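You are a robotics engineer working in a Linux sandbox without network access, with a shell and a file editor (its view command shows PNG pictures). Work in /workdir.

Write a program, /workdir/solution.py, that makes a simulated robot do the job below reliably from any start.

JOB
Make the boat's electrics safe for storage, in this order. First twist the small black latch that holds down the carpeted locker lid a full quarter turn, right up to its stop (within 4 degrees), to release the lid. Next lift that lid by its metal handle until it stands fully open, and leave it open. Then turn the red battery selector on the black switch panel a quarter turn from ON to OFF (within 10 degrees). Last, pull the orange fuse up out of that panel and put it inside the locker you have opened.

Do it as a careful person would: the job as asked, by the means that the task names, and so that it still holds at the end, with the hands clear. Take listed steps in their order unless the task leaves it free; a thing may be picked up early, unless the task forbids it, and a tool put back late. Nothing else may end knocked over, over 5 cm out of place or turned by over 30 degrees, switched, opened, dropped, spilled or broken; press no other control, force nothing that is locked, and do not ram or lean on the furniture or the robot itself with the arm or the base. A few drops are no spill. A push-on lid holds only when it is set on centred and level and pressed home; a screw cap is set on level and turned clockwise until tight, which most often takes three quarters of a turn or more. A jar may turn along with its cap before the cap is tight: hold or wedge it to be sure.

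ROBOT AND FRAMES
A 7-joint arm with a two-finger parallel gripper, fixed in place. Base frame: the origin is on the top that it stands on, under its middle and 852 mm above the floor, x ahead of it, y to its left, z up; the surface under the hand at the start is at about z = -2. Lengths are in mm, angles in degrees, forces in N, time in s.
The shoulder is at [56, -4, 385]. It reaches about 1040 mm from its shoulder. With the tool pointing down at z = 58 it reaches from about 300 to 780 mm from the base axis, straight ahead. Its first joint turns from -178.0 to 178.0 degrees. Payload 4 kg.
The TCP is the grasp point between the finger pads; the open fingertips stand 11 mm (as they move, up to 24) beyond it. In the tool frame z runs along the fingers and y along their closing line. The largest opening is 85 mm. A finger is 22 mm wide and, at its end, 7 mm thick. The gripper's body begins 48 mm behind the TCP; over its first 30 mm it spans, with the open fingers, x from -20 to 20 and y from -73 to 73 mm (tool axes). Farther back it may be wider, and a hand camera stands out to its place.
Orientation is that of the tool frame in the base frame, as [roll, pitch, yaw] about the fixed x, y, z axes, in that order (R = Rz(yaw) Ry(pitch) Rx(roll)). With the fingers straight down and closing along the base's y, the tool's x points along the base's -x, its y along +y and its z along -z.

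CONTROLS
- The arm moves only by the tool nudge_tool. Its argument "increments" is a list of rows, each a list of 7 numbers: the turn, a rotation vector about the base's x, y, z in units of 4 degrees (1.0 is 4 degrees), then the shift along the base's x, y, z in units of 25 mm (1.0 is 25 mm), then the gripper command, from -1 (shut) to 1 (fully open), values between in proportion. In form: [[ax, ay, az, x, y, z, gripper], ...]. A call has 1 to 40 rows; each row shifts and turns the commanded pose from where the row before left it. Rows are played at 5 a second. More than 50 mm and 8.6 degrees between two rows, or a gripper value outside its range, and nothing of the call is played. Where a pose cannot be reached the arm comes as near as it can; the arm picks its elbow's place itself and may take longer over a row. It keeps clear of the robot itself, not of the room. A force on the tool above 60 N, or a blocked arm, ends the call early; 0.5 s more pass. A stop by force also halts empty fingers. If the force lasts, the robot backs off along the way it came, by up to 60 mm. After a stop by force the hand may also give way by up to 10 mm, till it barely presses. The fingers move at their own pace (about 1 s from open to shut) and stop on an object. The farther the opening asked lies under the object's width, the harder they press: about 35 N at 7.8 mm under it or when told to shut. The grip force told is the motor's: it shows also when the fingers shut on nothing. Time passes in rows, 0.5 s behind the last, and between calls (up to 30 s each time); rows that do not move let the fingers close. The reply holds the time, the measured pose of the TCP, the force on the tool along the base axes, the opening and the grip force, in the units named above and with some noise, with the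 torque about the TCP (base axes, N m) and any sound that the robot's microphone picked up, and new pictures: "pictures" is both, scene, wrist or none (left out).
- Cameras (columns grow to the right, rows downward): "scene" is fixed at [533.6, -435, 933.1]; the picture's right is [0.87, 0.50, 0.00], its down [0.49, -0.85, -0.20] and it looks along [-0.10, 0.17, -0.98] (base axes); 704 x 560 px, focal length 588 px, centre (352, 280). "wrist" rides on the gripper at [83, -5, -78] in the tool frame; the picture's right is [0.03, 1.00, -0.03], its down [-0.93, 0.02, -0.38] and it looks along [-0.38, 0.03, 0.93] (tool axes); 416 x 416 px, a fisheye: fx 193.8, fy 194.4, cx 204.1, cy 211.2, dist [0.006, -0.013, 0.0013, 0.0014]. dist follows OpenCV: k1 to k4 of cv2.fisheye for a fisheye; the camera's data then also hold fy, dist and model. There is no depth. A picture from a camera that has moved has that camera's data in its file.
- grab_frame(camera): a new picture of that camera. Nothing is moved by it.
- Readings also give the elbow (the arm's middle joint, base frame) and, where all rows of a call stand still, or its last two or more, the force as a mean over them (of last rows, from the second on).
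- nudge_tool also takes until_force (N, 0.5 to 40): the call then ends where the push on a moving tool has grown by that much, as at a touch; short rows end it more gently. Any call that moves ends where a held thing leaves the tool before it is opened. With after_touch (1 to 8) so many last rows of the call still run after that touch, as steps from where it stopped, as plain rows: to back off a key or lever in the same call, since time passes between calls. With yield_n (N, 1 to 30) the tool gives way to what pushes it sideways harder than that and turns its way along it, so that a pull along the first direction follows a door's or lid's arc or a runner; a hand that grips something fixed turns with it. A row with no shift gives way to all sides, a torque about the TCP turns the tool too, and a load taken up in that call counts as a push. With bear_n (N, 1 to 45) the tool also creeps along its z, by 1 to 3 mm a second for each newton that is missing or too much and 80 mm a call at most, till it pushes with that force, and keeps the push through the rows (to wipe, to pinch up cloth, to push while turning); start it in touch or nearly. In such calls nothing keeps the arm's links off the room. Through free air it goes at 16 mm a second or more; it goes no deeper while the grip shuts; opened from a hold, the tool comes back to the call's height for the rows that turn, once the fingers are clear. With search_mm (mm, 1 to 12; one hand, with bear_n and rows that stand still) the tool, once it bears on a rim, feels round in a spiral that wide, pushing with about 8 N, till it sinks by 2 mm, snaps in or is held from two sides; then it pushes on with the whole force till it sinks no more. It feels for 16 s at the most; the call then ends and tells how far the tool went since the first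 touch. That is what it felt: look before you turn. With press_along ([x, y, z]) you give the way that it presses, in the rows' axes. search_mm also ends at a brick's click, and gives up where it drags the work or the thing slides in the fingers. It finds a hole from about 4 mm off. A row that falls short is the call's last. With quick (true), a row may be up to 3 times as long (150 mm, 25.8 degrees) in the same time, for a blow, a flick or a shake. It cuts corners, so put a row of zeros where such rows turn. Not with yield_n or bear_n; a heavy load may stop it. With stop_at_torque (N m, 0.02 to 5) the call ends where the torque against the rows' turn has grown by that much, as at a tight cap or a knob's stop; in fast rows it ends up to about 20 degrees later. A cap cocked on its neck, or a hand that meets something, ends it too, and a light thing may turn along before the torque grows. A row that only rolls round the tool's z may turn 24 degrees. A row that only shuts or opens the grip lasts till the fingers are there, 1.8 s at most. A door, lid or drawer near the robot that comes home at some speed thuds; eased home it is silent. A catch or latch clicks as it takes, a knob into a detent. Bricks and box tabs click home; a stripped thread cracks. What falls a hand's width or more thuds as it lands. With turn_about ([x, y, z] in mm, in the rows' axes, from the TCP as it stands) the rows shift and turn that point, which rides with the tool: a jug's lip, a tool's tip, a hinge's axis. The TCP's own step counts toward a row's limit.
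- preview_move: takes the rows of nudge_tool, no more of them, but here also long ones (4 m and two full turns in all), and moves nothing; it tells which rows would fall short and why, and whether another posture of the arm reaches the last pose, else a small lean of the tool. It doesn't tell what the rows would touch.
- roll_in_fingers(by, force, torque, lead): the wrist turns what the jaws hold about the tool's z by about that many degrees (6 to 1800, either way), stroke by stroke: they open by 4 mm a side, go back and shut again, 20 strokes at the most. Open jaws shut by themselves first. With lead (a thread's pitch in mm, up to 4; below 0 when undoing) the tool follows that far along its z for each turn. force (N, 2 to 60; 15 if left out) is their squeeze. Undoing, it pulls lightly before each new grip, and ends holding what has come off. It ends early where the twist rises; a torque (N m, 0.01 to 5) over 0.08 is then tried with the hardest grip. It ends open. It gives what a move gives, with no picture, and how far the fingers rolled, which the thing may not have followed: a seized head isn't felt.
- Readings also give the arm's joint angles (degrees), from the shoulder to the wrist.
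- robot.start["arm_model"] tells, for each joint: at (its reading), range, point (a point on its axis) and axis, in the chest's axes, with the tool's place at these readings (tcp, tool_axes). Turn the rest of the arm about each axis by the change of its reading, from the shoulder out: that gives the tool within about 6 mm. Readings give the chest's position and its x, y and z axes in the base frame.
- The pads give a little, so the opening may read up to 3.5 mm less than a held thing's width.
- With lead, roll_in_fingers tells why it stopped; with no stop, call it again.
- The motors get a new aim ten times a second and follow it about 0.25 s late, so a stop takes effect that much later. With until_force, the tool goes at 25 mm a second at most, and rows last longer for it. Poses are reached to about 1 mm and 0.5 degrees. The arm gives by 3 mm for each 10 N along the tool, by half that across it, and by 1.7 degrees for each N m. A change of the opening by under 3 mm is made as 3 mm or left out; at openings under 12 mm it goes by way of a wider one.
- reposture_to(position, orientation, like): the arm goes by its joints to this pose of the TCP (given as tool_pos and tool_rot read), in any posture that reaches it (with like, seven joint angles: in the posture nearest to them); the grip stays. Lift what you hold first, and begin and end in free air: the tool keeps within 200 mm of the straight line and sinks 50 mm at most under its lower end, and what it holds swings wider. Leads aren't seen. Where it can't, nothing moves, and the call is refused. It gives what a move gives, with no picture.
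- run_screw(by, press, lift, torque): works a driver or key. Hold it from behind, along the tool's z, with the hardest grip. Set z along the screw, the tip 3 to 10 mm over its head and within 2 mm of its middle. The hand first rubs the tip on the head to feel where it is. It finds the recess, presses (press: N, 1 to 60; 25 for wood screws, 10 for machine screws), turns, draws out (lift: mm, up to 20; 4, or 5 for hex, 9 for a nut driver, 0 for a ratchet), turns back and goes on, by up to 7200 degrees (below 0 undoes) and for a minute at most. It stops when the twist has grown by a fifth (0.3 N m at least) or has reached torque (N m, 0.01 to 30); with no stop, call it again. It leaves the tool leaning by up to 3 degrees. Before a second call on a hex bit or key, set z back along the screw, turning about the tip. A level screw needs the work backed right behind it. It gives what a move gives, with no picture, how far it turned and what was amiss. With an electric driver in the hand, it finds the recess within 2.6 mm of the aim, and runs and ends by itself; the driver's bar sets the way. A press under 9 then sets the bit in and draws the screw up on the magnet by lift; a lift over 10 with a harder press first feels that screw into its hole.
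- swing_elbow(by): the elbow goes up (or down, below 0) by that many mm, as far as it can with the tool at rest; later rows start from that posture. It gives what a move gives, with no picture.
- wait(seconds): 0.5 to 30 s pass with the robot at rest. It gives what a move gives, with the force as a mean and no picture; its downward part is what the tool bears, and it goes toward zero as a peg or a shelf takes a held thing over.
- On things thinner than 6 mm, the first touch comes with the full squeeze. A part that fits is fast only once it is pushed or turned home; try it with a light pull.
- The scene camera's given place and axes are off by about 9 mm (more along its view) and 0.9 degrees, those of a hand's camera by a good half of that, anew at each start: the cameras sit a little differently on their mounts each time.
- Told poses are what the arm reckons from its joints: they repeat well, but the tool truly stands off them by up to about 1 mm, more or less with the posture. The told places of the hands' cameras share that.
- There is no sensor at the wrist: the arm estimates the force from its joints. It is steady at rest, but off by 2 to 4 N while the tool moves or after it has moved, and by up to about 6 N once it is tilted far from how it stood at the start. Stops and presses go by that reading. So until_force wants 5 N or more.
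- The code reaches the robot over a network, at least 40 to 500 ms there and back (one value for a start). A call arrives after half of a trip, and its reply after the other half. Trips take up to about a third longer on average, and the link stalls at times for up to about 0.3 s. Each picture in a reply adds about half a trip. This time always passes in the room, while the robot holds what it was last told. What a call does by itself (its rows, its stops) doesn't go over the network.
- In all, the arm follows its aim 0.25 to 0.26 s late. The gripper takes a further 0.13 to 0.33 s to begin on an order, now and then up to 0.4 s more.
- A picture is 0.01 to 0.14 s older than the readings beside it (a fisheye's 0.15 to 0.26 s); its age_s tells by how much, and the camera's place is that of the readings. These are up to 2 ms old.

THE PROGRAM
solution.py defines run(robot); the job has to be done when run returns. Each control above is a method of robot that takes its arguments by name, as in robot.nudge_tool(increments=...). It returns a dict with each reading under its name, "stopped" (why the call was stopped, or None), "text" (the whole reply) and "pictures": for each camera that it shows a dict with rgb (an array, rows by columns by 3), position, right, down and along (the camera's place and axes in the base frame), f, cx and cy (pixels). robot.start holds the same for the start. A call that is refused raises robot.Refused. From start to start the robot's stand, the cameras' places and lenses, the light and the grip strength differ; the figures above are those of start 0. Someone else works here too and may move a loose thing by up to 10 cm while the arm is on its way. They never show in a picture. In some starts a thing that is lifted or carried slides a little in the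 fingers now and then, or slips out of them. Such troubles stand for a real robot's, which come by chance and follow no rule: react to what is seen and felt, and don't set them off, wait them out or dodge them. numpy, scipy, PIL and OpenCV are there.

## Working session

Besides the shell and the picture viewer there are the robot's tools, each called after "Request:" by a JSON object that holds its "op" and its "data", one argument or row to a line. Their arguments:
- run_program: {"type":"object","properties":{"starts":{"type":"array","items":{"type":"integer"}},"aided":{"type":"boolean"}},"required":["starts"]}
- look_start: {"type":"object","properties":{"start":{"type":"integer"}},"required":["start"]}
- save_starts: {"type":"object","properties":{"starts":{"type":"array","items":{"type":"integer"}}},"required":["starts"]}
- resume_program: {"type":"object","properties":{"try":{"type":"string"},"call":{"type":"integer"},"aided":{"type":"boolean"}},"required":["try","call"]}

Start 0 reads:
t: 0.0
tool_pos: [459.9, 0.1, 391.2]
tool_rot: [180.0, 0.0, 180.0]
contact_force: [0.0, 0.0, 0.0]
wrist_torque: [0.0, 0.0, 0.0]
gripper_width: 85.1
grasp_force: 0.1
joint angles: [-48.1, 47.9, -97.8, 92.0, 47.5, 94.4, 131.4]
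elbow: [256.1, -238.0, 672.0]
chest position: [0.0, -0.1, 384.8]
chest axes: [[1.0, 0.0001, 0.0], [-0.0001, 1.0, 0.0], [0.0, 0.0, 1.0]]
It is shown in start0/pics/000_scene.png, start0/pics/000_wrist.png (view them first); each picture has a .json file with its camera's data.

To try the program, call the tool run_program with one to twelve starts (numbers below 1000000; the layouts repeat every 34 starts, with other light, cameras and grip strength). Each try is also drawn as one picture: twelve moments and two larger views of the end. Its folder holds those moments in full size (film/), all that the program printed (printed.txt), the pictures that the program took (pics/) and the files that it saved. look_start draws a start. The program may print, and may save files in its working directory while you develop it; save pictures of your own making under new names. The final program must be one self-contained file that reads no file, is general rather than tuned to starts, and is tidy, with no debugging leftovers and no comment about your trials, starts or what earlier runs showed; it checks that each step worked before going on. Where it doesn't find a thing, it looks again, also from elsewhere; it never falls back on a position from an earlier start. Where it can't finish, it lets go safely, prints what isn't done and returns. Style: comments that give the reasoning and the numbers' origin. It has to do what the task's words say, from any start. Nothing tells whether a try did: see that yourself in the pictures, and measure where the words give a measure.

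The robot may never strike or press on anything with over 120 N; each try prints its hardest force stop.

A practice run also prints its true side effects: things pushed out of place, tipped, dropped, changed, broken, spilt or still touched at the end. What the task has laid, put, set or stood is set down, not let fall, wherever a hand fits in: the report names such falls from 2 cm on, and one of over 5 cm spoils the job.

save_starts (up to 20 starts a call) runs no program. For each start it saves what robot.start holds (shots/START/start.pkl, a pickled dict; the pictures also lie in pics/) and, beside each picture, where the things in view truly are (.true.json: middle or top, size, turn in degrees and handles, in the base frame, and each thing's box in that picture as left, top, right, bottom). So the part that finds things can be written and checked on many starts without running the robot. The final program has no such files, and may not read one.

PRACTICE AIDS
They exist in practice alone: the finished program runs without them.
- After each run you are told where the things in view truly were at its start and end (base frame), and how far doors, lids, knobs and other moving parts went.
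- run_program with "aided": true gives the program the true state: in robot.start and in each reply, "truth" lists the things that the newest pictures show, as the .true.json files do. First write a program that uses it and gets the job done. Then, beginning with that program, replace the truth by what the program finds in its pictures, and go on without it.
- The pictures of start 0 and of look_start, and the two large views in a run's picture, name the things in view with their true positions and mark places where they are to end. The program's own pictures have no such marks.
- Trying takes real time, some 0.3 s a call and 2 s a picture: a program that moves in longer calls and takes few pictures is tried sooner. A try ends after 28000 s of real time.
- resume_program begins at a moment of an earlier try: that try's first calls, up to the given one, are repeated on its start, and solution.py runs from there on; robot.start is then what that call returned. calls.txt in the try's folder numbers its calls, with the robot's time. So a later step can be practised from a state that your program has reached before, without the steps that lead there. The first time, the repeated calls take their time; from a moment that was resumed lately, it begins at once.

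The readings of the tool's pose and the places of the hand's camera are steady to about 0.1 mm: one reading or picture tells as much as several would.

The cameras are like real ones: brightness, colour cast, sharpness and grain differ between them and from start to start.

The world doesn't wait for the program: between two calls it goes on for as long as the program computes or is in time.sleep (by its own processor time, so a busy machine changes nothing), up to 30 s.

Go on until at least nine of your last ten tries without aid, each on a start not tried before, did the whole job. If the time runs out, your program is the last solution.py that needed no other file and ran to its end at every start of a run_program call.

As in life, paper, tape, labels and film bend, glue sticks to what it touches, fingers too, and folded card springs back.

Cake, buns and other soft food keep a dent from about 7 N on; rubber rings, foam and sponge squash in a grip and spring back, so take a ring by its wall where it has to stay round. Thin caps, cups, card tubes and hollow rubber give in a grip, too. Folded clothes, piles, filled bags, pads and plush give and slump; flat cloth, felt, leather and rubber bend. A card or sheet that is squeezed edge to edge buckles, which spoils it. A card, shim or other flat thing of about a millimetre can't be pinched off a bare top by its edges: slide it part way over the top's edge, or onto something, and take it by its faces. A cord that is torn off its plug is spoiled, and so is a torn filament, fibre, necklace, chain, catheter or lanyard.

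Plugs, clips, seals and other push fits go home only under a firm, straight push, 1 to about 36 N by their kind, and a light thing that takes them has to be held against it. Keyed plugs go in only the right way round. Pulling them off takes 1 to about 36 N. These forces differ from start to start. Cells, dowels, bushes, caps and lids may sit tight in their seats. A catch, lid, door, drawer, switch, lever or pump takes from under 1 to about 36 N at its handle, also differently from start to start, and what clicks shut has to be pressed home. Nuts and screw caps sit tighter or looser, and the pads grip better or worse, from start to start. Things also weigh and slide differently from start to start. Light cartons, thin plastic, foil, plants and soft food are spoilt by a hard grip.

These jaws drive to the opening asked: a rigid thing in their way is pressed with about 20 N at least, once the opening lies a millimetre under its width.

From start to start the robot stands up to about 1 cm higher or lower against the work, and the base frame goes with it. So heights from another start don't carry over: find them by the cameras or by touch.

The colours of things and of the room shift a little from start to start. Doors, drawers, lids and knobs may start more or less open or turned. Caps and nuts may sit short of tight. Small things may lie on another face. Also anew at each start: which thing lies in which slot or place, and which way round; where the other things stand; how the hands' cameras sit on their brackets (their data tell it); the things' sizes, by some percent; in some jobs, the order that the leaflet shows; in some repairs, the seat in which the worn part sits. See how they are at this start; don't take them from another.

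```bash
cd /workdir && ls -laR . | head -50 && cat start0/pics/*.json
```

```text
.:
total 16
drwxr-xr-x  4 agent agent 4096 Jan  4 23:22 .
drwxr-xr-x 22 root  root  4096 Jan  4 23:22 ..
drwxr-xr-x  2 agent agent 4096 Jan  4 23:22 pics
drwxr-xr-x  3 agent agent 4096 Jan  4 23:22 start0

./pics:
total 8
drwxr-xr-x 2 agent agent 4096 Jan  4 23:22 .
drwxr-xr-x 4 agent agent 4096 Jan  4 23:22 ..

./start0:
total 12
drwxr-xr-x 3 agent agent 4096 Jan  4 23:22 .
drwxr-xr-x 4 agent agent 4096 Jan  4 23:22 ..
drwxr-xr-x 2 agent agent 4096 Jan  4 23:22 pics

./start0/pics:
total 972
drwxr-xr-x 2 agent agent   4096 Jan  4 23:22 .
drwxr-xr-x 3 agent agent   4096 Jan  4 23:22 ..
-rw-r--r-- 1 agent agent    194 Jan  1  1970 000_scene.json
-rw-r--r-- 1 agent agent 711554 Jan  1  1970 000_scene.png
-rw-r--r-- 1 agent agent    266 Jan  1  1970 000_wrist.json
-rw-r--r-- 1 agent agent 263024 Jan  1  1970 000_wrist.png
{"position": [533.6, -435.0, 933.1], "right": [0.8653, 0.5013, 0.0], "down": [0.4911, -0.8476, -0.201], "along": [-0.1007, 0.1739, -0.9796], "f": 588.5, "cx": 352.0, "cy": 280.0, "age_s": 0.075}{"position": [377.1, -5.7, 469.5], "right": [-0.029, 0.9993, 0.0268], "down": [0.9258, 0.0167, 0.3777], "along": [0.377, 0.0358, -0.9256], "f": 193.8, "cx": 204.1, "cy": 211.2, "fy": 194.4, "dist": [0.006, -0.013, 0.0013, 0.0014], "model": "fisheye", "age_s": 0.206}
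```

View /workdir/start0/pics/000_scene.png

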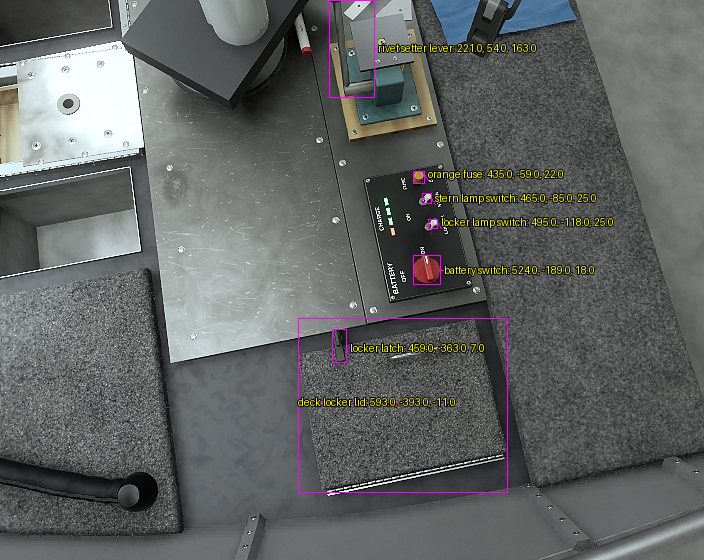

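View /workdir/start0/pics/000_wrist.png

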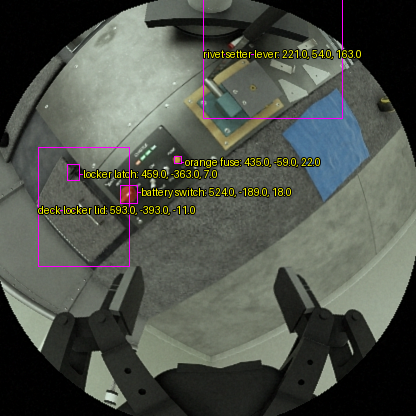

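Request:
{"op": "save_starts", "data": {
  "starts": [0,1,2,3,4,5,6,7,8,9,10,11,12,13,14,15,16,17,18,19]
}}

```text
shots/0: start.pkl, pics/000_scene.true.json, pics/000_wrist.true.json
shots/1: start.pkl, pics/000_scene.true.json, pics/000_wrist.true.json
shots/2: start.pkl, pics/000_scene.true.json, pics/000_wrist.true.json
shots/3: start.pkl, pics/000_scene.true.json, pics/000_wrist.true.json
shots/4: start.pkl, pics/000_scene.true.json, pics/000_wrist.true.json
shots/5: start.pkl, pics/000_scene.true.json, pics/000_wrist.true.json
shots/6: start.pkl, pics/000_scene.true.json, pics/000_wrist.true.json
shots/7: start.pkl, pics/000_scene.true.json, pics/000_wrist.true.json
shots/8: start.pkl, pics/000_scene.true.json, pics/000_wrist.true.json
shots/9: start.pkl, pics/000_scene.true.json, pics/000_wrist.true.json
shots/10: start.pkl, pics/000_scene.true.json, pics/000_wrist.true.json
shots/11: start.pkl, pics/000_scene.true.json, pics/000_wrist.true.json
shots/12: start.pkl, pics/000_scene.true.json, pics/000_wrist.true.json
shots/13: start.pkl, pics/000_scene.true.json, pics/000_wrist.true.json
shots/14: start.pkl, pics/000_scene.true.json, pics/000_wrist.true.json
shots/15: start.pkl, pics/000_scene.true.json, pics/000_wrist.true.json
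shots/16: start.pkl, pics/000_scene.true.json, pics/000_wrist.true.json
shots/17: start.pkl, pics/000_scene.true.json, pics/000_wrist.true.json
shots/18: start.pkl, pics/000_scene.true.json, pics/000_wrist.true.json
shots/19: start.pkl, pics/000_scene.true.json, pics/000_wrist.true.json
```

```bash
cd /workdir && ls -R shots/0; cat shots/0/pics/000_scene.true.json; echo; cat shots/1/pics/000_scene.true.json; python3 -c "
import pickle
d=pickle.load(open('shots/0/start.pkl','rb'))
for k,v in d.items():
    if k=='pictures':
        for c,p in v.items():
            print(c,{a:(b if a!='rgb' else b.shape) for a,b in p.items()})
    else: print(k,v)
"; nproc; free -g; python3 -c "import cv2,scipy,numpy;print(cv2.__version__,scipy.__version__,numpy.__version__)"; pip list 2>/dev/null
```

```text
shots/0:
pics
start.pkl

shots/0/pics:
000_scene.json
000_scene.png
000_scene.true.json
000_wrist.json
000_wrist.png
000_wrist.true.json
{"time_s": 0.0, "things": [{"name": "locker latch", "centre": [459.0, -363.0, 7.0], "handles": [[454.0, -358.0, 15.0]], "moves": "turns", "axis": [0.0, 0.0, 1.0], "pivot": [453.0, -357.0, -2.0], "now": 0.0, "shut_open": [0.0, 90.0], "box": [332, 329, 346, 362]}, {"name": "deck locker lid", "centre": [593.0, -393.0, -11.0], "handles": [[577.0, -316.0, 28.0]], "moves": "turns", "axis": [0.75, 0.67, 0.0], "pivot": [666.0, -476.0, -4.0], "now": -0.0, "shut_open": [0.0, 100.0], "box": [298, 318, 507, 492]}, {"name": "battery switch", "centre": [524.0, -189.0, 18.0], "handles": [[524.0, -189.0, 27.0]], "moves": "turns", "axis": [0.0, 0.0, -1.0], "pivot": [524.0, -189.0, 12.0], "now": 90.0, "shut_open": [0.0, 90.0], "box": [413, 255, 440, 284]}, {"name": "orange fuse", "centre": [435.0, -59.0, 22.0], "size": [16.0, 16.0, 24.0], "yaw": 132.0, "tilt": 0, "foot_top_z":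 [10.0, 34.0], "box": [413, 171, 424, 183]}, {"name": "rivet setter lever", "centre": [221.0, 54.0, 163.0], "handles": [[193.0, 78.0, 227.0]], "moves": "turns", "axis": [-0.75, -0.67, 0.0], "pivot": [285.0, 27.0, 54.0], "now": -0.0, "shut_open": [0.0, 45.0], "box": [329, 0, 374, 97]}, {"name": "stern lamp switch", "centre": [465.0, -85.0, 25.0], "handles": [[466.0, -84.0, 30.0]], "moves": "turns", "axis": [0.67, -0.75, 0.0], "pivot": [461.0, -88.0, 9.0], "now": -0.0, "shut_open": [0.0, 36.0], "box": [422, 193, 431, 203]}, {"name": "locker lamp switch", "centre": [495.0, -118.0, 25.0], "handles": [[496.0, -117.0, 30.0]], "moves": "turns", "axis": [0.67, -0.75, 0.0], "pivot": [491.0, -122.0, 9.0], "now": -0.0, "shut_open": [0.0, 36.0], "box": [428, 219, 437, 228]}]}
{"time_s": 0.0, "things": [{"name": "locker latch", "centre": [554.0, 180.0, 6.0], "handles": [[548.0, 180.0, 14.0]], "moves": "turns", "axis": [0.0, 0.0, 1.0], "pivot": [546.0, 180.0, -3.0], "now": 0.0, "shut_open": [0.0, 90.0], "box": [330, 379, 357, 407]}, {"name": "deck locker lid", "centre": [659.0, 269.0, -12.0], "handles": [[588.0, 303.0, 27.0]], "moves": "turns", "axis": [-0.08, 1.0, 0.0], "pivot": [769.0, 278.0, -5.0], "now": -0.0, "shut_open": [0.0, 100.0], "box": [315, 304, 530, 518]}, {"name": "battery switch", "centre": [454.0, 338.0, 17.0], "handles": [[454.0, 338.0, 26.0]], "moves": "turns", "axis": [0.0, 0.0, -1.0], "pivot": [454.0, 338.0, 11.0], "now": 90.0, "shut_open": [0.0, 90.0], "box": [359, 275, 385, 302]}, {"name": "orange fuse", "centre": [297.0, 345.0, 21.0], "size": [16.0, 16.0, 24.0], "yaw": -175.0, "tilt": 0, "foot_top_z": [9.0, 33.0], "box": [312, 217, 321, 229]}, {"name": "stern lamp switch", "centre": [336.0, 354.0, 24.0], "handles": [[336.0, 355.0, 28.0]], "moves": "turns", "axis":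 [1.0, 0.08, 0.0], "pivot": [336.0, 348.0, 8.0], "now": -0.0, "shut_open": [0.0, 36.0], "box": [331, 229, 338, 241]}, {"name": "locker lamp switch", "centre": [381.0, 357.0, 24.0], "handles": [[381.0, 359.0, 28.0]], "moves": "turns", "axis": [1.0, 0.08, 0.0], "pivot": [381.0, 352.0, 8.0], "now": -0.0, "shut_open": [0.0, 36.0], "box": [349, 245, 356, 257]}, {"name": "rivet setter lever", "centre": [78.0, 243.0, 162.0], "handles": [[42.0, 235.0, 226.0]], "moves": "turns", "axis": [0.08, -1.0, 0.0], "pivot": [138.0, 278.0, 53.0], "now": -0.0, "shut_open": [0.0, 45.0], "box": [136, 70, 238, 197]}, {"name": "mandrel tray", "centre": [71.0, 307.0, 19.0], "size": [60.0, 60.0, 16.0], "yaw": -175.0, "tilt": 0, "foot_top_z": [11.0, 27.0], "box": [200, 153, 226, 176]}]}stopped None
text t: 0.0
tool_pos: [459.9, 0.1, 391.2]
tool_rot: [180.0, 0.0, 180.0]
contact_force: [0.0, 0.0, 0.0]
wrist_torque: [0.0, 0.0, 0.0]
gripper_width: 85.1
grasp_force: 0.1
joint angles: [-48.1, 47.9, -97.8, 92.0, 47.5, 94.4, 131.4]
elbow: [256.1, -238.0, 672.0]
chest position: [0.0, -0.1, 384.8]
chest axes: [[1.0, 0.0001, 0.0], [-0.0001, 1.0, 0.0], [0.0, 0.0, 1.0]]
t 0.0
tool_pos [459.9, 0.1, 391.2]
tool_rot [180.0, 0.0, 180.0]
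contact_force [0.0, 0.0, 0.0]
wrist_torque [0.0, 0.0, 0.0]
gripper_width 85.1
grasp_force 0.1
joint angles [-48.1, 47.9, -97.8, 92.0, 47.5, 94.4, 131.4]
elbow [256.1, -238.0, 672.0]
chest position [0.0, -0.1, 384.8]
chest axes [[1.0, 0.0001, 0.0], [-0.0001, 1.0, 0.0], [0.0, 0.0, 1.0]]
scene {'position': array([ 533.6, -435. ,  933.1]), 'right': array([0.8653, 0.5013, 0.    ]), 'down': array([ 0.4911, -0.8476, -0.201 ]), 'along': array([-0.1007,  0.1739, -0.9796]), 'f': 588.5, 'cx': 352.0, 'cy': 280.0, 'age_s': 0.075, 'rgb': (560, 704, 3)}
wrist {'position': array([377.1,  -5.7, 469.5]), 'right': array([-0.029 ,  0.9993,  0.0268]), 'down': array([0.9258, 0.0167, 0.3777]), 'along': array([ 0.377 ,  0.0358, -0.9256]), 'f': 193.8, 'cx': 204.1, 'cy': 211.2, 'fy': 194.4, 'dist': array([ 0.006 , -0.013 ,  0.0013,  0.0014]), 'model': 'fisheye', 'age_s': 0.206, 'rgb': (416, 416, 3)}
arm_model {'at': [-48.15, 47.91, -97.8, 91.98, 47.54, 94.4, 131.38], 'range': [[-175.0, 175.0], [-126.0, 126.0], [-175.0, 175.0], [2.0, 145.0], [-175.0, 175.0], [-117.0, 117.0], [-175.0, 175.0]], 'point': [[60.0, 0.0, -128.3], [56.0, -3.6, 0.0], [155.4, -124.1, 141.0], [256.1, -237.8, 286.7], [390.2, -79.5, 307.6], [459.9, -0.2, 315.8], [459.9, 0.0, 148.4]], 'axis': [[0.0, 0.0, 1.0], [0.7449, 0.6672, 0.0], [-0.4952, 0.5528, -0.6703], [-0.5442, 0.404, 0.7352], [-0.6597, -0.7475, -0.0775], [-0.7497, 0.6617, -0.0004], [-0.0008, -0.0003, 1.0]], 'slides': [False, False, False, False, False, False, False], 'tcp': [460.0, 0.0, 6.3], 'tool_axes': [[-1.0, 0.0009, -0.0008], [0.0009, 1.0, 0.0003], [0.0008, 0.0003, -1.0]]}
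2
               total        used        free      shared  buff/cache   available
Mem:               3           0           3           0           0           3
Swap:              0           0           0
4.12.0 1.16.1 2.3.5
```

Request:
{"op": "save_starts", "data": {
  "starts": [20,21,22,23,24,25,26,27,28,29,30,31,32,33]
}}

```text
shots/20: start.pkl, pics/000_scene.true.json, pics/000_wrist.true.json
shots/21: start.pkl, pics/000_scene.true.json, pics/000_wrist.true.json
shots/22: start.pkl, pics/000_scene.true.json, pics/000_wrist.true.json
shots/23: start.pkl, pics/000_scene.true.json, pics/000_wrist.true.json
shots/24: start.pkl, pics/000_scene.true.json, pics/000_wrist.true.json
shots/25: start.pkl, pics/000_scene.true.json, pics/000_wrist.true.json
shots/26: start.pkl, pics/000_scene.true.json, pics/000_wrist.true.json
shots/27: start.pkl, pics/000_scene.true.json, pics/000_wrist.true.json
shots/28: start.pkl, pics/000_scene.true.json, pics/000_wrist.true.json
shots/29: start.pkl, pics/000_scene.true.json, pics/000_wrist.true.json
shots/30: start.pkl, pics/000_scene.true.json, pics/000_wrist.true.json
shots/31: start.pkl, pics/000_scene.true.json, pics/000_wrist.true.json
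shots/32: start.pkl, pics/000_scene.true.json, pics/000_wrist.true.json
shots/33: start.pkl, pics/000_scene.true.json, pics/000_wrist.true.json
```

```bash
cd /workdir && mkdir -p dev && cat > dev/tab.py <<'E'
import json,pickle,numpy as np
for s in range(34):
    d=pickle.load(open(f'shots/{s}/start.pkl','rb'))
    T={}
    for c in ('wrist','scene'):
        for t in json.load(open(f'shots/{s}/pics/000_{c}.true.json'))['things']: T[t['name']]=t
    L=T['deck locker lid']; la=T['locker latch']; b=T['battery switch']; f=T['orange fuse']
    ax=np.array(L['axis']); ax/=np.linalg.norm(ax); 
    u=np.cross([0,0,1],ax)
    o=np.array(L['pivot'])
    def loc(p): p=np.array(p)-o; return np.round([p@ax,p@u,p[2]]).astype(int).tolist()
    print(s,'piv',L['pivot'],'ang',round(np.degrees(np.arctan2(ax[1],ax[0]))),'lidc',loc(L['centre']),'h',loc(L['handles'][0]),'latch',loc(la['pivot']),loc(la['centre']),loc(la['handles'][0]),la['axis'][2],la['now'],'bat',loc(b['pivot']),b['now'],b['axis'][2],'fuse',loc(f['centre']),f['size'],'sw',loc(T['stern lamp switch']['pivot']) if 'stern lamp switch' in T else None, L['now'])
    print('    ',d['tool_pos'],d['tool_rot'],d['joint angles'],'cam',loc(d['pictures']['scene']['position']),round(d['pictures']['scene']['f']),[n for n in T if n not in('deck locker lid','locker latch','battery switch','orange fuse')])
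E
python3 dev/tab.py
python3 -c "
from PIL import Image
for k in range(3):
    W=Image.new('RGB',(4*469,3*373))
    for i in range(12):
        s=k*12+i
        if s<34: W.paste(Image.open(f'/workdir/shots/{s}/pics/000_scene.png').resize((469,373)),((i%4)*469,(i//4)*373))
    W.save(f'/workdir/dev/m{k}.png')
"
```

```text
0 piv [666.0, -476.0, -4.0] ang 42 lidc [1, 111, -7] h [40, 179, 32] latch [-80, 231, 2] [-79, 222, 11] [-79, 229, 19] 1.0 0.0 bat [85, 309, 16] 90.0 -1.0 fuse [106, 465, 26] [16.0, 16.0, 24.0] sw [106, 426, 13] -0.0
     [459.9, 0.1, 391.2] [180.0, 0.0, 180.0] [-48.1, 47.9, -97.8, 92.0, 47.5, 94.4, 131.4] cam [-71, 119, 937] 588 ['rivet setter lever', 'stern lamp switch', 'locker lamp switch']
1 piv [769.0, 278.0, -5.0] ang 95 lidc [0, 110, -7] h [39, 178, 32] latch [-80, 230, 2] [-81, 222, 11] [-80, 228, 19] 1.0 0.0 bat [85, 309, 16] 90.0 -1.0 fuse [104, 465, 26] [16.0, 16.0, 24.0] sw [104, 426, 13] -0.0
     [358.1, 288.4, 353.9] [179.9, 0.0, 179.9] [39.0, 17.6, -6.5, 95.5, 2.1, 66.9, 133.9] cam [-314, -29, 1230] 769 ['stern lamp switch', 'locker lamp switch', 'rivet setter lever', 'mandrel tray']
2 piv [681.0, -456.0, 1.0] ang 43 lidc [0, 110, -6] h [40, 179, 32] latch [-80, 231, 2] [-81, 221, 11] [-81, 228, 19] 1.0 0.0 bat [84, 310, 16] 90.0 -1.0 fuse [103, 466, 27] [16.0, 16.0, 24.0] sw [104, 427, 13] -0.0
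     [542.2, -33.5, 344.1] [180.0, -0.1, -179.8] [24.6, 31.3, 47.0, 84.6, -23.2, 74.2, -155.3] cam [-73, 292, 938] 637 ['locker lamp switch', 'stern lamp switch', 'rivet setter lever', 'mandrel tray']
3 piv [666.0, -393.0, -2.0] ang 43 lidc [0, 111, -7] h [39, 180, 32] latch [-81, 231, 2] [-81, 223, 11] [-80, 229, 19] 1.0 0.0 bat [84, 310, 16] 90.0 -1.0 fuse [103, 466, 26] [16.0, 16.0, 24.0] sw [104, 427, 13] -0.0
     [456.4, -89.3, 395.1] [-180.0, 0.1, -179.9] [26.7, 18.6, 53.9, 93.2, -15.4, 76.0, -150.4] cam [-164, 290, 941] 738 ['locker lamp switch', 'stern lamp switch', 'rivet setter lever']
4 piv [425.0, 654.0, 4.0] ang 131 lidc [0, 111, -6] h [40, 179, 32] latch [-80, 232, 2] [-80, 222, 11] [-80, 229, 19] 1.0 0.0 bat [85, 309, 16] 90.0 -1.0 fuse [106, 465, 26] [16.0, 16.0, 24.0] sw [105, 426, 13] -0.0
     [69.0, 454.8, 318.6] [179.8, 0.4, -179.7] [83.9, 24.6, -7.3, 92.1, 3.8, 63.4, 88.1] cam [-191, 422, 919] 701 ['locker lamp switch', 'stern lamp switch', 'rivet setter lever', 'mandrel tray']
5 piv [713.0, -349.0, 1.0] ang 50 lidc [0, 110, -6] h [40, 179, 32] latch [-81, 230, 2] [-81, 221, 11] [-80, 228, 19] 1.0 0.0 bat [84, 309, 16] 90.0 -1.0 fuse [103, 466, 27] [16.0, 16.0, 24.0] sw None -0.0
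     [192.7, -417.3, 398.3] [-180.0, 0.0, -180.0] [-69.5, 18.3, 4.1, 85.7, -1.3, 76.0, -106.2] cam [-353, 62, 954] 678 []
6 piv [684.0, -331.0, 0.0] ang 49 lidc [1, 110, -7] h [40, 179, 32] latch [-79, 231, 2] [-79, 222, 11] [-80, 229, 19] 1.0 0.0 bat [86, 309, 16] 90.0 -1.0 fuse [106, 464, 26] [16.0, 16.0, 24.0] sw [106, 426, 13] -0.0
     [507.7, -114.1, 363.0] [-180.0, 0.0, 180.0] [14.3, 26.5, 44.1, 86.8, -18.8, 74.3, -148.1] cam [-146, 518, 900] 648 ['locker lamp switch', 'stern lamp switch']
7 piv [420.0, 667.0, -2.0] ang 131 lidc [0, 111, -6] h [40, 179, 32] latch [-79, 231, 2] [-80, 222, 11] [-79, 229, 19] 1.0 0.0 bat [86, 308, 16] 90.0 -1.0 fuse [106, 465, 26] [16.0, 16.0, 24.0] sw None -0.0
     [398.8, 280.1, 417.0] [-180.0, 0.0, 180.0] [27.9, 19.1, -16.5, 82.1, 5.4, 79.6, 135.5] cam [94, 366, 968] 677 []
8 piv [395.0, 715.0, 0.0] ang 138 lidc [1, 111, -7] h [40, 179, 32] latch [-80, 231, 2] [-80, 223, 11] [-81, 229, 19] 1.0 0.0 bat [85, 310, 16] 90.0 -1.0 fuse [105, 466, 26] [16.0, 16.0, 24.0] sw None -0.0
     [420.7, 271.3, 418.6] [180.0, 0.0, 180.0] [28.4, 20.3, -12.4, 79.7, 4.3, 80.4, 139.3] cam [75, 268, 986] 681 []
9 piv [474.0, 684.0, 2.0] ang 130 lidc [0, 111, -6] h [39, 180, 32] latch [-81, 231, 2] [-82, 223, 12] [-81, 229, 19] 1.0 0.0 bat [84, 310, 16] 90.0 -1.0 fuse [102, 467, 27] [16.0, 16.0, 24.0] sw [103, 427, 13] -0.0
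     [299.8, 421.3, 324.8] [179.9, 0.0, -180.0] [56.0, 28.0, -6.5, 85.2, 3.3, 67.0, 117.0] cam [267, 133, 892] 769 ['locker lamp switch', 'stern lamp switch', 'rivet setter lever']
10 piv [693.0, -425.0, -2.0] ang 46 lidc [1, 111, -7] h [41, 179, 32] latch [-79, 232, 2] [-80, 222, 11] [-80, 230, 19] 1.0 0.0 bat [86, 309, 16] 90.0 -1.0 fuse [106, 465, 26] [16.0, 16.0, 24.0] sw [106, 426, 13] -0.0
     [449.1, 101.6, 417.3] [179.9, 0.2, -180.0] [-33.5, 31.2, -78.0, 88.0, 30.6, 85.3, 134.7] cam [-65, 384, 997] 556 ['rivet setter lever', 'stern lamp switch', 'locker lamp switch', 'mandrel tray']
11 piv [782.0, 247.0, 1.0] ang 92 lidc [0, 111, -7] h [40, 179, 32] latch [-79, 231, 2] [-79, 222, 11] [-79, 229, 19] 1.0 0.0 bat [86, 309, 16] 90.0 -1.0 fuse [106, 465, 26] [16.0, 16.0, 24.0] sw [106, 426, 13] -0.0
     [466.5, 166.4, 338.2] [-180.0, 0.0, -179.9] [-8.4, 28.2, -46.0, 91.9, 21.4, 69.0, 138.1] cam [65, 347, 943] 687 ['locker lamp switch', 'stern lamp switch', 'rivet setter lever']
12 piv [447.0, 632.0, 1.0] ang 129 lidc [0, 110, -6] h [40, 178, 32] latch [-80, 230, 2] [-80, 222, 11] [-80, 229, 19] 1.0 0.0 bat [85, 309, 16] 90.0 -1.0 fuse [105, 466, 26] [16.0, 16.0, 24.0] sw [105, 426, 13] -0.0
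     [103.7, 443.0, 348.8] [179.9, 0.1, -179.9] [79.5, 21.6, -6.8, 90.6, 2.8, 67.8, 93.3] cam [-11, -18, 908] 590 ['locker lamp switch', 'stern lamp switch', 'rivet setter lever', 'mandrel tray']
13 piv [666.0, -387.0, -4.0] ang 45 lidc [1, 110, -7] h [40, 179, 32] latch [-80, 231, 2] [-80, 222, 11] [-80, 228, 19] 1.0 0.0 bat [84, 309, 16] 90.0 -1.0 fuse [104, 465, 26] [16.0, 16.0, 24.0] sw None -0.0
     [209.6, -368.3, 335.7] [180.0, 0.0, 179.9] [-63.9, 16.2, 5.3, 101.0, -1.6, 62.9, -110.3] cam [-15, 220, 979] 524 []
14 piv [760.0, 277.0, -5.0] ang 93 lidc [1, 110, -6] h [40, 179, 32] latch [-80, 231, 2] [-80, 222, 11] [-80, 229, 19] 1.0 0.0 bat [85, 308, 16] 90.0 -1.0 fuse [105, 465, 27] [16.0, 16.0, 24.0] sw [105, 425, 13] -0.0
     [213.8, 407.2, 345.8] [180.0, 0.0, 180.0] [64.6, 20.6, -6.3, 92.7, 2.4, 66.8, 108.6] cam [-74, 351, 952] 557 ['rivet setter lever', 'stern lamp switch', 'locker lamp switch', 'gusset plate']
15 piv [652.0, -445.0, -3.0] ang 42 lidc [0, 110, -6] h [39, 179, 32] latch [-80, 230, 2] [-81, 222, 11] [-81, 228, 19] 1.0 0.0 bat [84, 309, 16] 90.0 -1.0 fuse [104, 465, 26] [16.0, 16.0, 24.0] sw [104, 426, 13] -0.0
     [324.8, -328.5, 349.9] [180.0, 0.0, 179.9] [-46.4, 18.4, 6.6, 95.1, -2.2, 66.7, -126.5] cam [203, 423, 906] 769 ['locker lamp switch', 'stern lamp switch']
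16 piv [732.0, -328.0, 0.0] ang 52 lidc [0, 110, -6] h [40, 178, 32] latch [-81, 231, 2] [-81, 222, 11] [-81, 228, 19] 1.0 0.0 bat [84, 309, 16] 90.0 -1.0 fuse [104, 464, 26] [16.0, 16.0, 24.0] sw [103, 426, 13] -0.0
     [504.1, -24.3, 322.0] [-180.0, 0.0, -180.0] [-43.9, 41.9, -71.8, 92.2, 40.8, 76.3, 146.2] cam [86, 11, 909] 589 ['locker lamp switch', 'stern lamp switch', 'rivet setter lever', 'mandrel tray']
17 piv [495.0, 653.0, -2.0] ang 128 lidc [1, 110, -6] h [41, 179, 32] latch [-79, 232, 2] [-79, 222, 11] [-79, 229, 19] 1.0 0.0 bat [86, 309, 16] 90.0 -1.0 fuse [106, 465, 27] [16.0, 16.0, 24.0] sw [106, 426, 13] -0.0
     [47.6, 484.8, 311.6] [180.0, 0.0, -180.0] [85.7, 28.9, -8.8, 86.5, 4.7, 64.9, 84.6] cam [-26, -19, 904] 591 ['stern lamp switch', 'locker lamp switch', 'rivet setter lever', 'mandrel tray']
18 piv [397.0, 700.0, -2.0] ang 136 lidc [1, 110, -7] h [41, 179, 32] latch [-79, 232, 2] [-79, 223, 11] [-80, 229, 19] 1.0 0.0 bat [86, 309, 16] 90.0 -1.0 fuse [106, 465, 26] [16.0, 16.0, 24.0] sw None -0.0
     [322.0, 285.6, 310.5] [179.9, 0.1, 180.0] [41.5, 17.1, -7.4, 105.3, 2.5, 57.7, 130.1] cam [-244, 51, 918] 769 ['locker lamp switch', 'rivet setter lever']
19 piv [757.0, 289.0, -2.0] ang 96 lidc [0, 111, -7] h [40, 179, 32] latch [-80, 231, 2] [-80, 222, 11] [-80, 229, 19] 1.0 0.0 bat [85, 309, 16] 90.0 -1.0 fuse [105, 464, 26] [16.0, 16.0, 24.0] sw None -0.0
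     [470.8, -63.9, 398.4] [-180.0, 0.0, -180.0] [29.3, 20.0, 53.7, 91.0, -16.4, 77.3, -153.7] cam [-323, 172, 953] 769 []
20 piv [421.0, 664.0, -2.0] ang 132 lidc [0, 110, -7] h [39, 179, 32] latch [-80, 230, 2] [-80, 223, 11] [-80, 229, 19] 1.0 0.0 bat [85, 309, 16] 90.0 -1.0 fuse [105, 465, 26] [16.0, 16.0, 24.0] sw [105, 426, 13] -0.0
     [100.4, 448.6, 312.0] [-180.0, 0.0, 180.0] [80.3, 24.5, -6.4, 93.4, 3.0, 62.2, 92.5] cam [118, 269, 941] 765 ['stern lamp switch', 'rivet setter lever', 'mandrel tray']
21 piv [649.0, -403.0, -4.0] ang 43 lidc [0, 110, -7] h [39, 179, 32] latch [-80, 231, 2] [-80, 222, 11] [-80, 229, 19] 1.0 0.0 bat [85, 309, 16] 90.0 -1.0 fuse [105, 464, 26] [16.0, 16.0, 24.0] sw [104, 426, 13] -0.0
     [473.8, -265.2, 343.5] [179.8, 0.1, -180.0] [-19.3, 28.2, 21.6, 82.4, -10.8, 71.5, -138.0] cam [233, 475, 882] 769 ['locker lamp switch', 'stern lamp switch']
22 piv [748.0, 282.0, -3.0] ang 94 lidc [1, 110, -7] h [40, 179, 32] latch [-80, 231, 2] [-80, 222, 11] [-80, 229, 19] 1.0 0.0 bat [85, 309, 16] 90.0 -1.0 fuse [105, 465, 26] [16.0, 16.0, 24.0] sw [105, 426, 13] -0.0
     [264.2, 376.1, 378.9] [-180.0, 0.0, 179.9] [58.5, 18.0, -3.9, 90.0, 1.3, 72.1, 117.3] cam [92, 96, 931] 518 ['rivet setter lever', 'stern lamp switch', 'locker lamp switch', 'mandrel tray']
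23 piv [771.0, 271.0, -2.0] ang 93 lidc [0, 111, -7] h [39, 179, 32] latch [-81, 231, 2] [-81, 222, 11] [-81, 229, 19] 1.0 0.0 bat [84, 309, 16] 90.0 -1.0 fuse [103, 465, 26] [16.0, 16.0, 24.0] sw [103, 426, 13] -0.0
     [425.2, 339.0, 410.7] [-180.0, 0.0, 179.9] [43.7, 26.3, 1.6, 71.4, -0.7, 82.3, 137.8] cam [-80, -4, 922] 608 ['locker lamp switch', 'stern lamp switch', 'rivet setter lever']
24 piv [643.0, -422.0, 0.0] ang 43 lidc [0, 110, -6] h [41, 179, 32] latch [-80, 231, 2] [-80, 222, 11] [-80, 229, 19] 1.0 0.0 bat [85, 309, 16] 90.0 -1.0 fuse [105, 465, 26] [16.0, 16.0, 24.0] sw None -0.0
     [348.4, -388.0, 343.6] [-180.0, 0.0, -180.0] [-51.0, 26.5, 3.9, 83.6, -1.9, 70.0, -124.8] cam [178, 296, 930] 719 []
25 piv [732.0, -327.0, 3.0] ang 52 lidc [1, 110, -7] h [40, 178, 32] latch [-81, 231, 2] [-81, 222, 11] [-81, 228, 19] 1.0 0.0 bat [84, 308, 16] 90.0 -1.0 fuse [104, 465, 26] [16.0, 16.0, 24.0] sw [105, 426, 13] -0.0
     [471.8, 221.5, 354.4] [180.0, 0.0, 180.0] [6.8, 27.8, -33.4, 84.7, 15.7, 72.1, 138.1] cam [-94, 495, 939] 668 ['rivet setter lever', 'stern lamp switch', 'locker lamp switch', 'mandrel tray']
26 piv [475.0, 671.0, 3.0] ang 130 lidc [0, 110, -6] h [40, 178, 32] latch [-79, 230, 2] [-79, 222, 11] [-79, 228, 19] 1.0 0.0 bat [86, 308, 16] 90.0 -1.0 fuse [106, 464, 27] [16.0, 16.0, 24.0] sw [106, 425, 13] -0.0
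     [302.4, 402.0, 340.9] [180.0, 0.0, -180.0] [55.2, 25.1, -5.2, 86.6, 2.4, 68.4, 119.1] cam [-141, 6, 906] 769 ['locker lamp switch', 'stern lamp switch', 'rivet setter lever']
27 piv [389.0, 721.0, -3.0] ang 137 lidc [0, 111, -7] h [40, 179, 32] latch [-80, 231, 2] [-80, 223, 11] [-81, 229, 19] 1.0 0.0 bat [84, 310, 16] 90.0 -1.0 fuse [105, 465, 26] [16.0, 16.0, 24.0] sw None -0.0
     [285.5, 417.3, 397.0] [180.0, 0.1, -180.0] [68.5, 23.3, 10.9, 78.8, -4.3, 78.2, 122.4] cam [222, 199, 916] 762 []
28 piv [756.0, 303.0, 2.0] ang 97 lidc [0, 111, -6] h [41, 179, 32] latch [-80, 231, 2] [-80, 222, 12] [-79, 229, 19] 1.0 0.0 bat [86, 309, 16] 90.0 -1.0 fuse [107, 465, 27] [16.0, 16.0, 24.0] sw [106, 426, 13] -0.0
     [287.9, 353.4, 318.1] [-180.0, 0.0, -180.0] [52.2, 20.5, -6.5, 98.5, 2.6, 61.1, 120.4] cam [-229, 442, 905] 714 ['stern lamp switch', 'rivet setter lever', 'locker lamp switch', 'mandrel tray']
29 piv [420.0, 667.0, 0.0] ang 133 lidc [0, 110, -7] h [40, 180, 32] latch [-80, 231, 2] [-80, 222, 11] [-80, 229, 19] 1.0 0.0 bat [85, 309, 16] 90.0 -1.0 fuse [104, 466, 26] [16.0, 16.0, 24.0] sw [105, 427, 13] -0.0
     [-31.3, 459.0, 348.2] [180.0, 0.0, 179.9] [96.1, 24.7, -7.5, 86.0, 3.4, 69.5, 75.8] cam [-12, -8, 905] 576 ['rivet setter lever', 'stern lamp switch', 'locker lamp switch', 'mandrel tray']
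30 piv [632.0, -411.0, 0.0] ang 43 lidc [1, 110, -6] h [41, 179, 32] latch [-80, 231, 2] [-79, 222, 11] [-80, 229, 19] 1.0 0.0 bat [85, 309, 16] 90.0 -1.0 fuse [106, 465, 26] [16.0, 16.0, 24.0] sw None -0.0
     [273.5, -364.2, 375.0] [180.0, 0.0, 180.0] [-56.0, 17.2, 5.1, 91.9, -1.6, 71.1, -118.6] cam [181, 152, 927] 720 []
31 piv [726.0, 275.0, 3.0] ang 95 lidc [0, 111, -6] h [40, 179, 32] latch [-80, 231, 2] [-79, 223, 11] [-80, 229, 19] 1.0 0.0 bat [85, 309, 16] 90.0 -1.0 fuse [105, 465, 26] [16.0, 16.0, 24.0] sw [105, 426, 13] -0.0
     [397.0, 307.7, 363.7] [180.0, 0.0, 180.0] [34.0, 22.8, -12.0, 86.3, 4.9, 71.3, 133.3] cam [-82, 24, 919] 603 ['locker lamp switch', 'stern lamp switch', 'rivet setter lever']
32 piv [641.0, -410.0, 2.0] ang 43 lidc [0, 111, -7] h [40, 179, 32] latch [-81, 231, 2] [-81, 223, 11] [-80, 229, 19] 1.0 0.0 bat [84, 310, 16] 90.0 -1.0 fuse [103, 466, 26] [16.0, 16.0, 24.0] sw [104, 427, 13] -0.0
     [448.2, -307.7, 353.2] [180.0, 0.1, 179.9] [-29.6, 27.8, 14.4, 80.3, -7.0, 72.8, -135.6] cam [203, 453, 898] 769 ['locker lamp switch', 'stern lamp switch']
33 piv [744.0, 288.0, 0.0] ang 94 lidc [0, 110, -6] h [40, 179, 32] latch [-81, 230, 2] [-81, 221, 12] [-81, 228, 19] 1.0 0.0 bat [84, 309, 16] 90.0 -1.0 fuse [103, 465, 27] [16.0, 16.0, 24.0] sw None -0.0
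     [447.2, 108.0, 420.0] [-180.0, 0.1, -180.0] [-32.4, 30.9, -77.8, 87.6, 30.3, 85.8, 134.0] cam [135, 38, 928] 644 []
```

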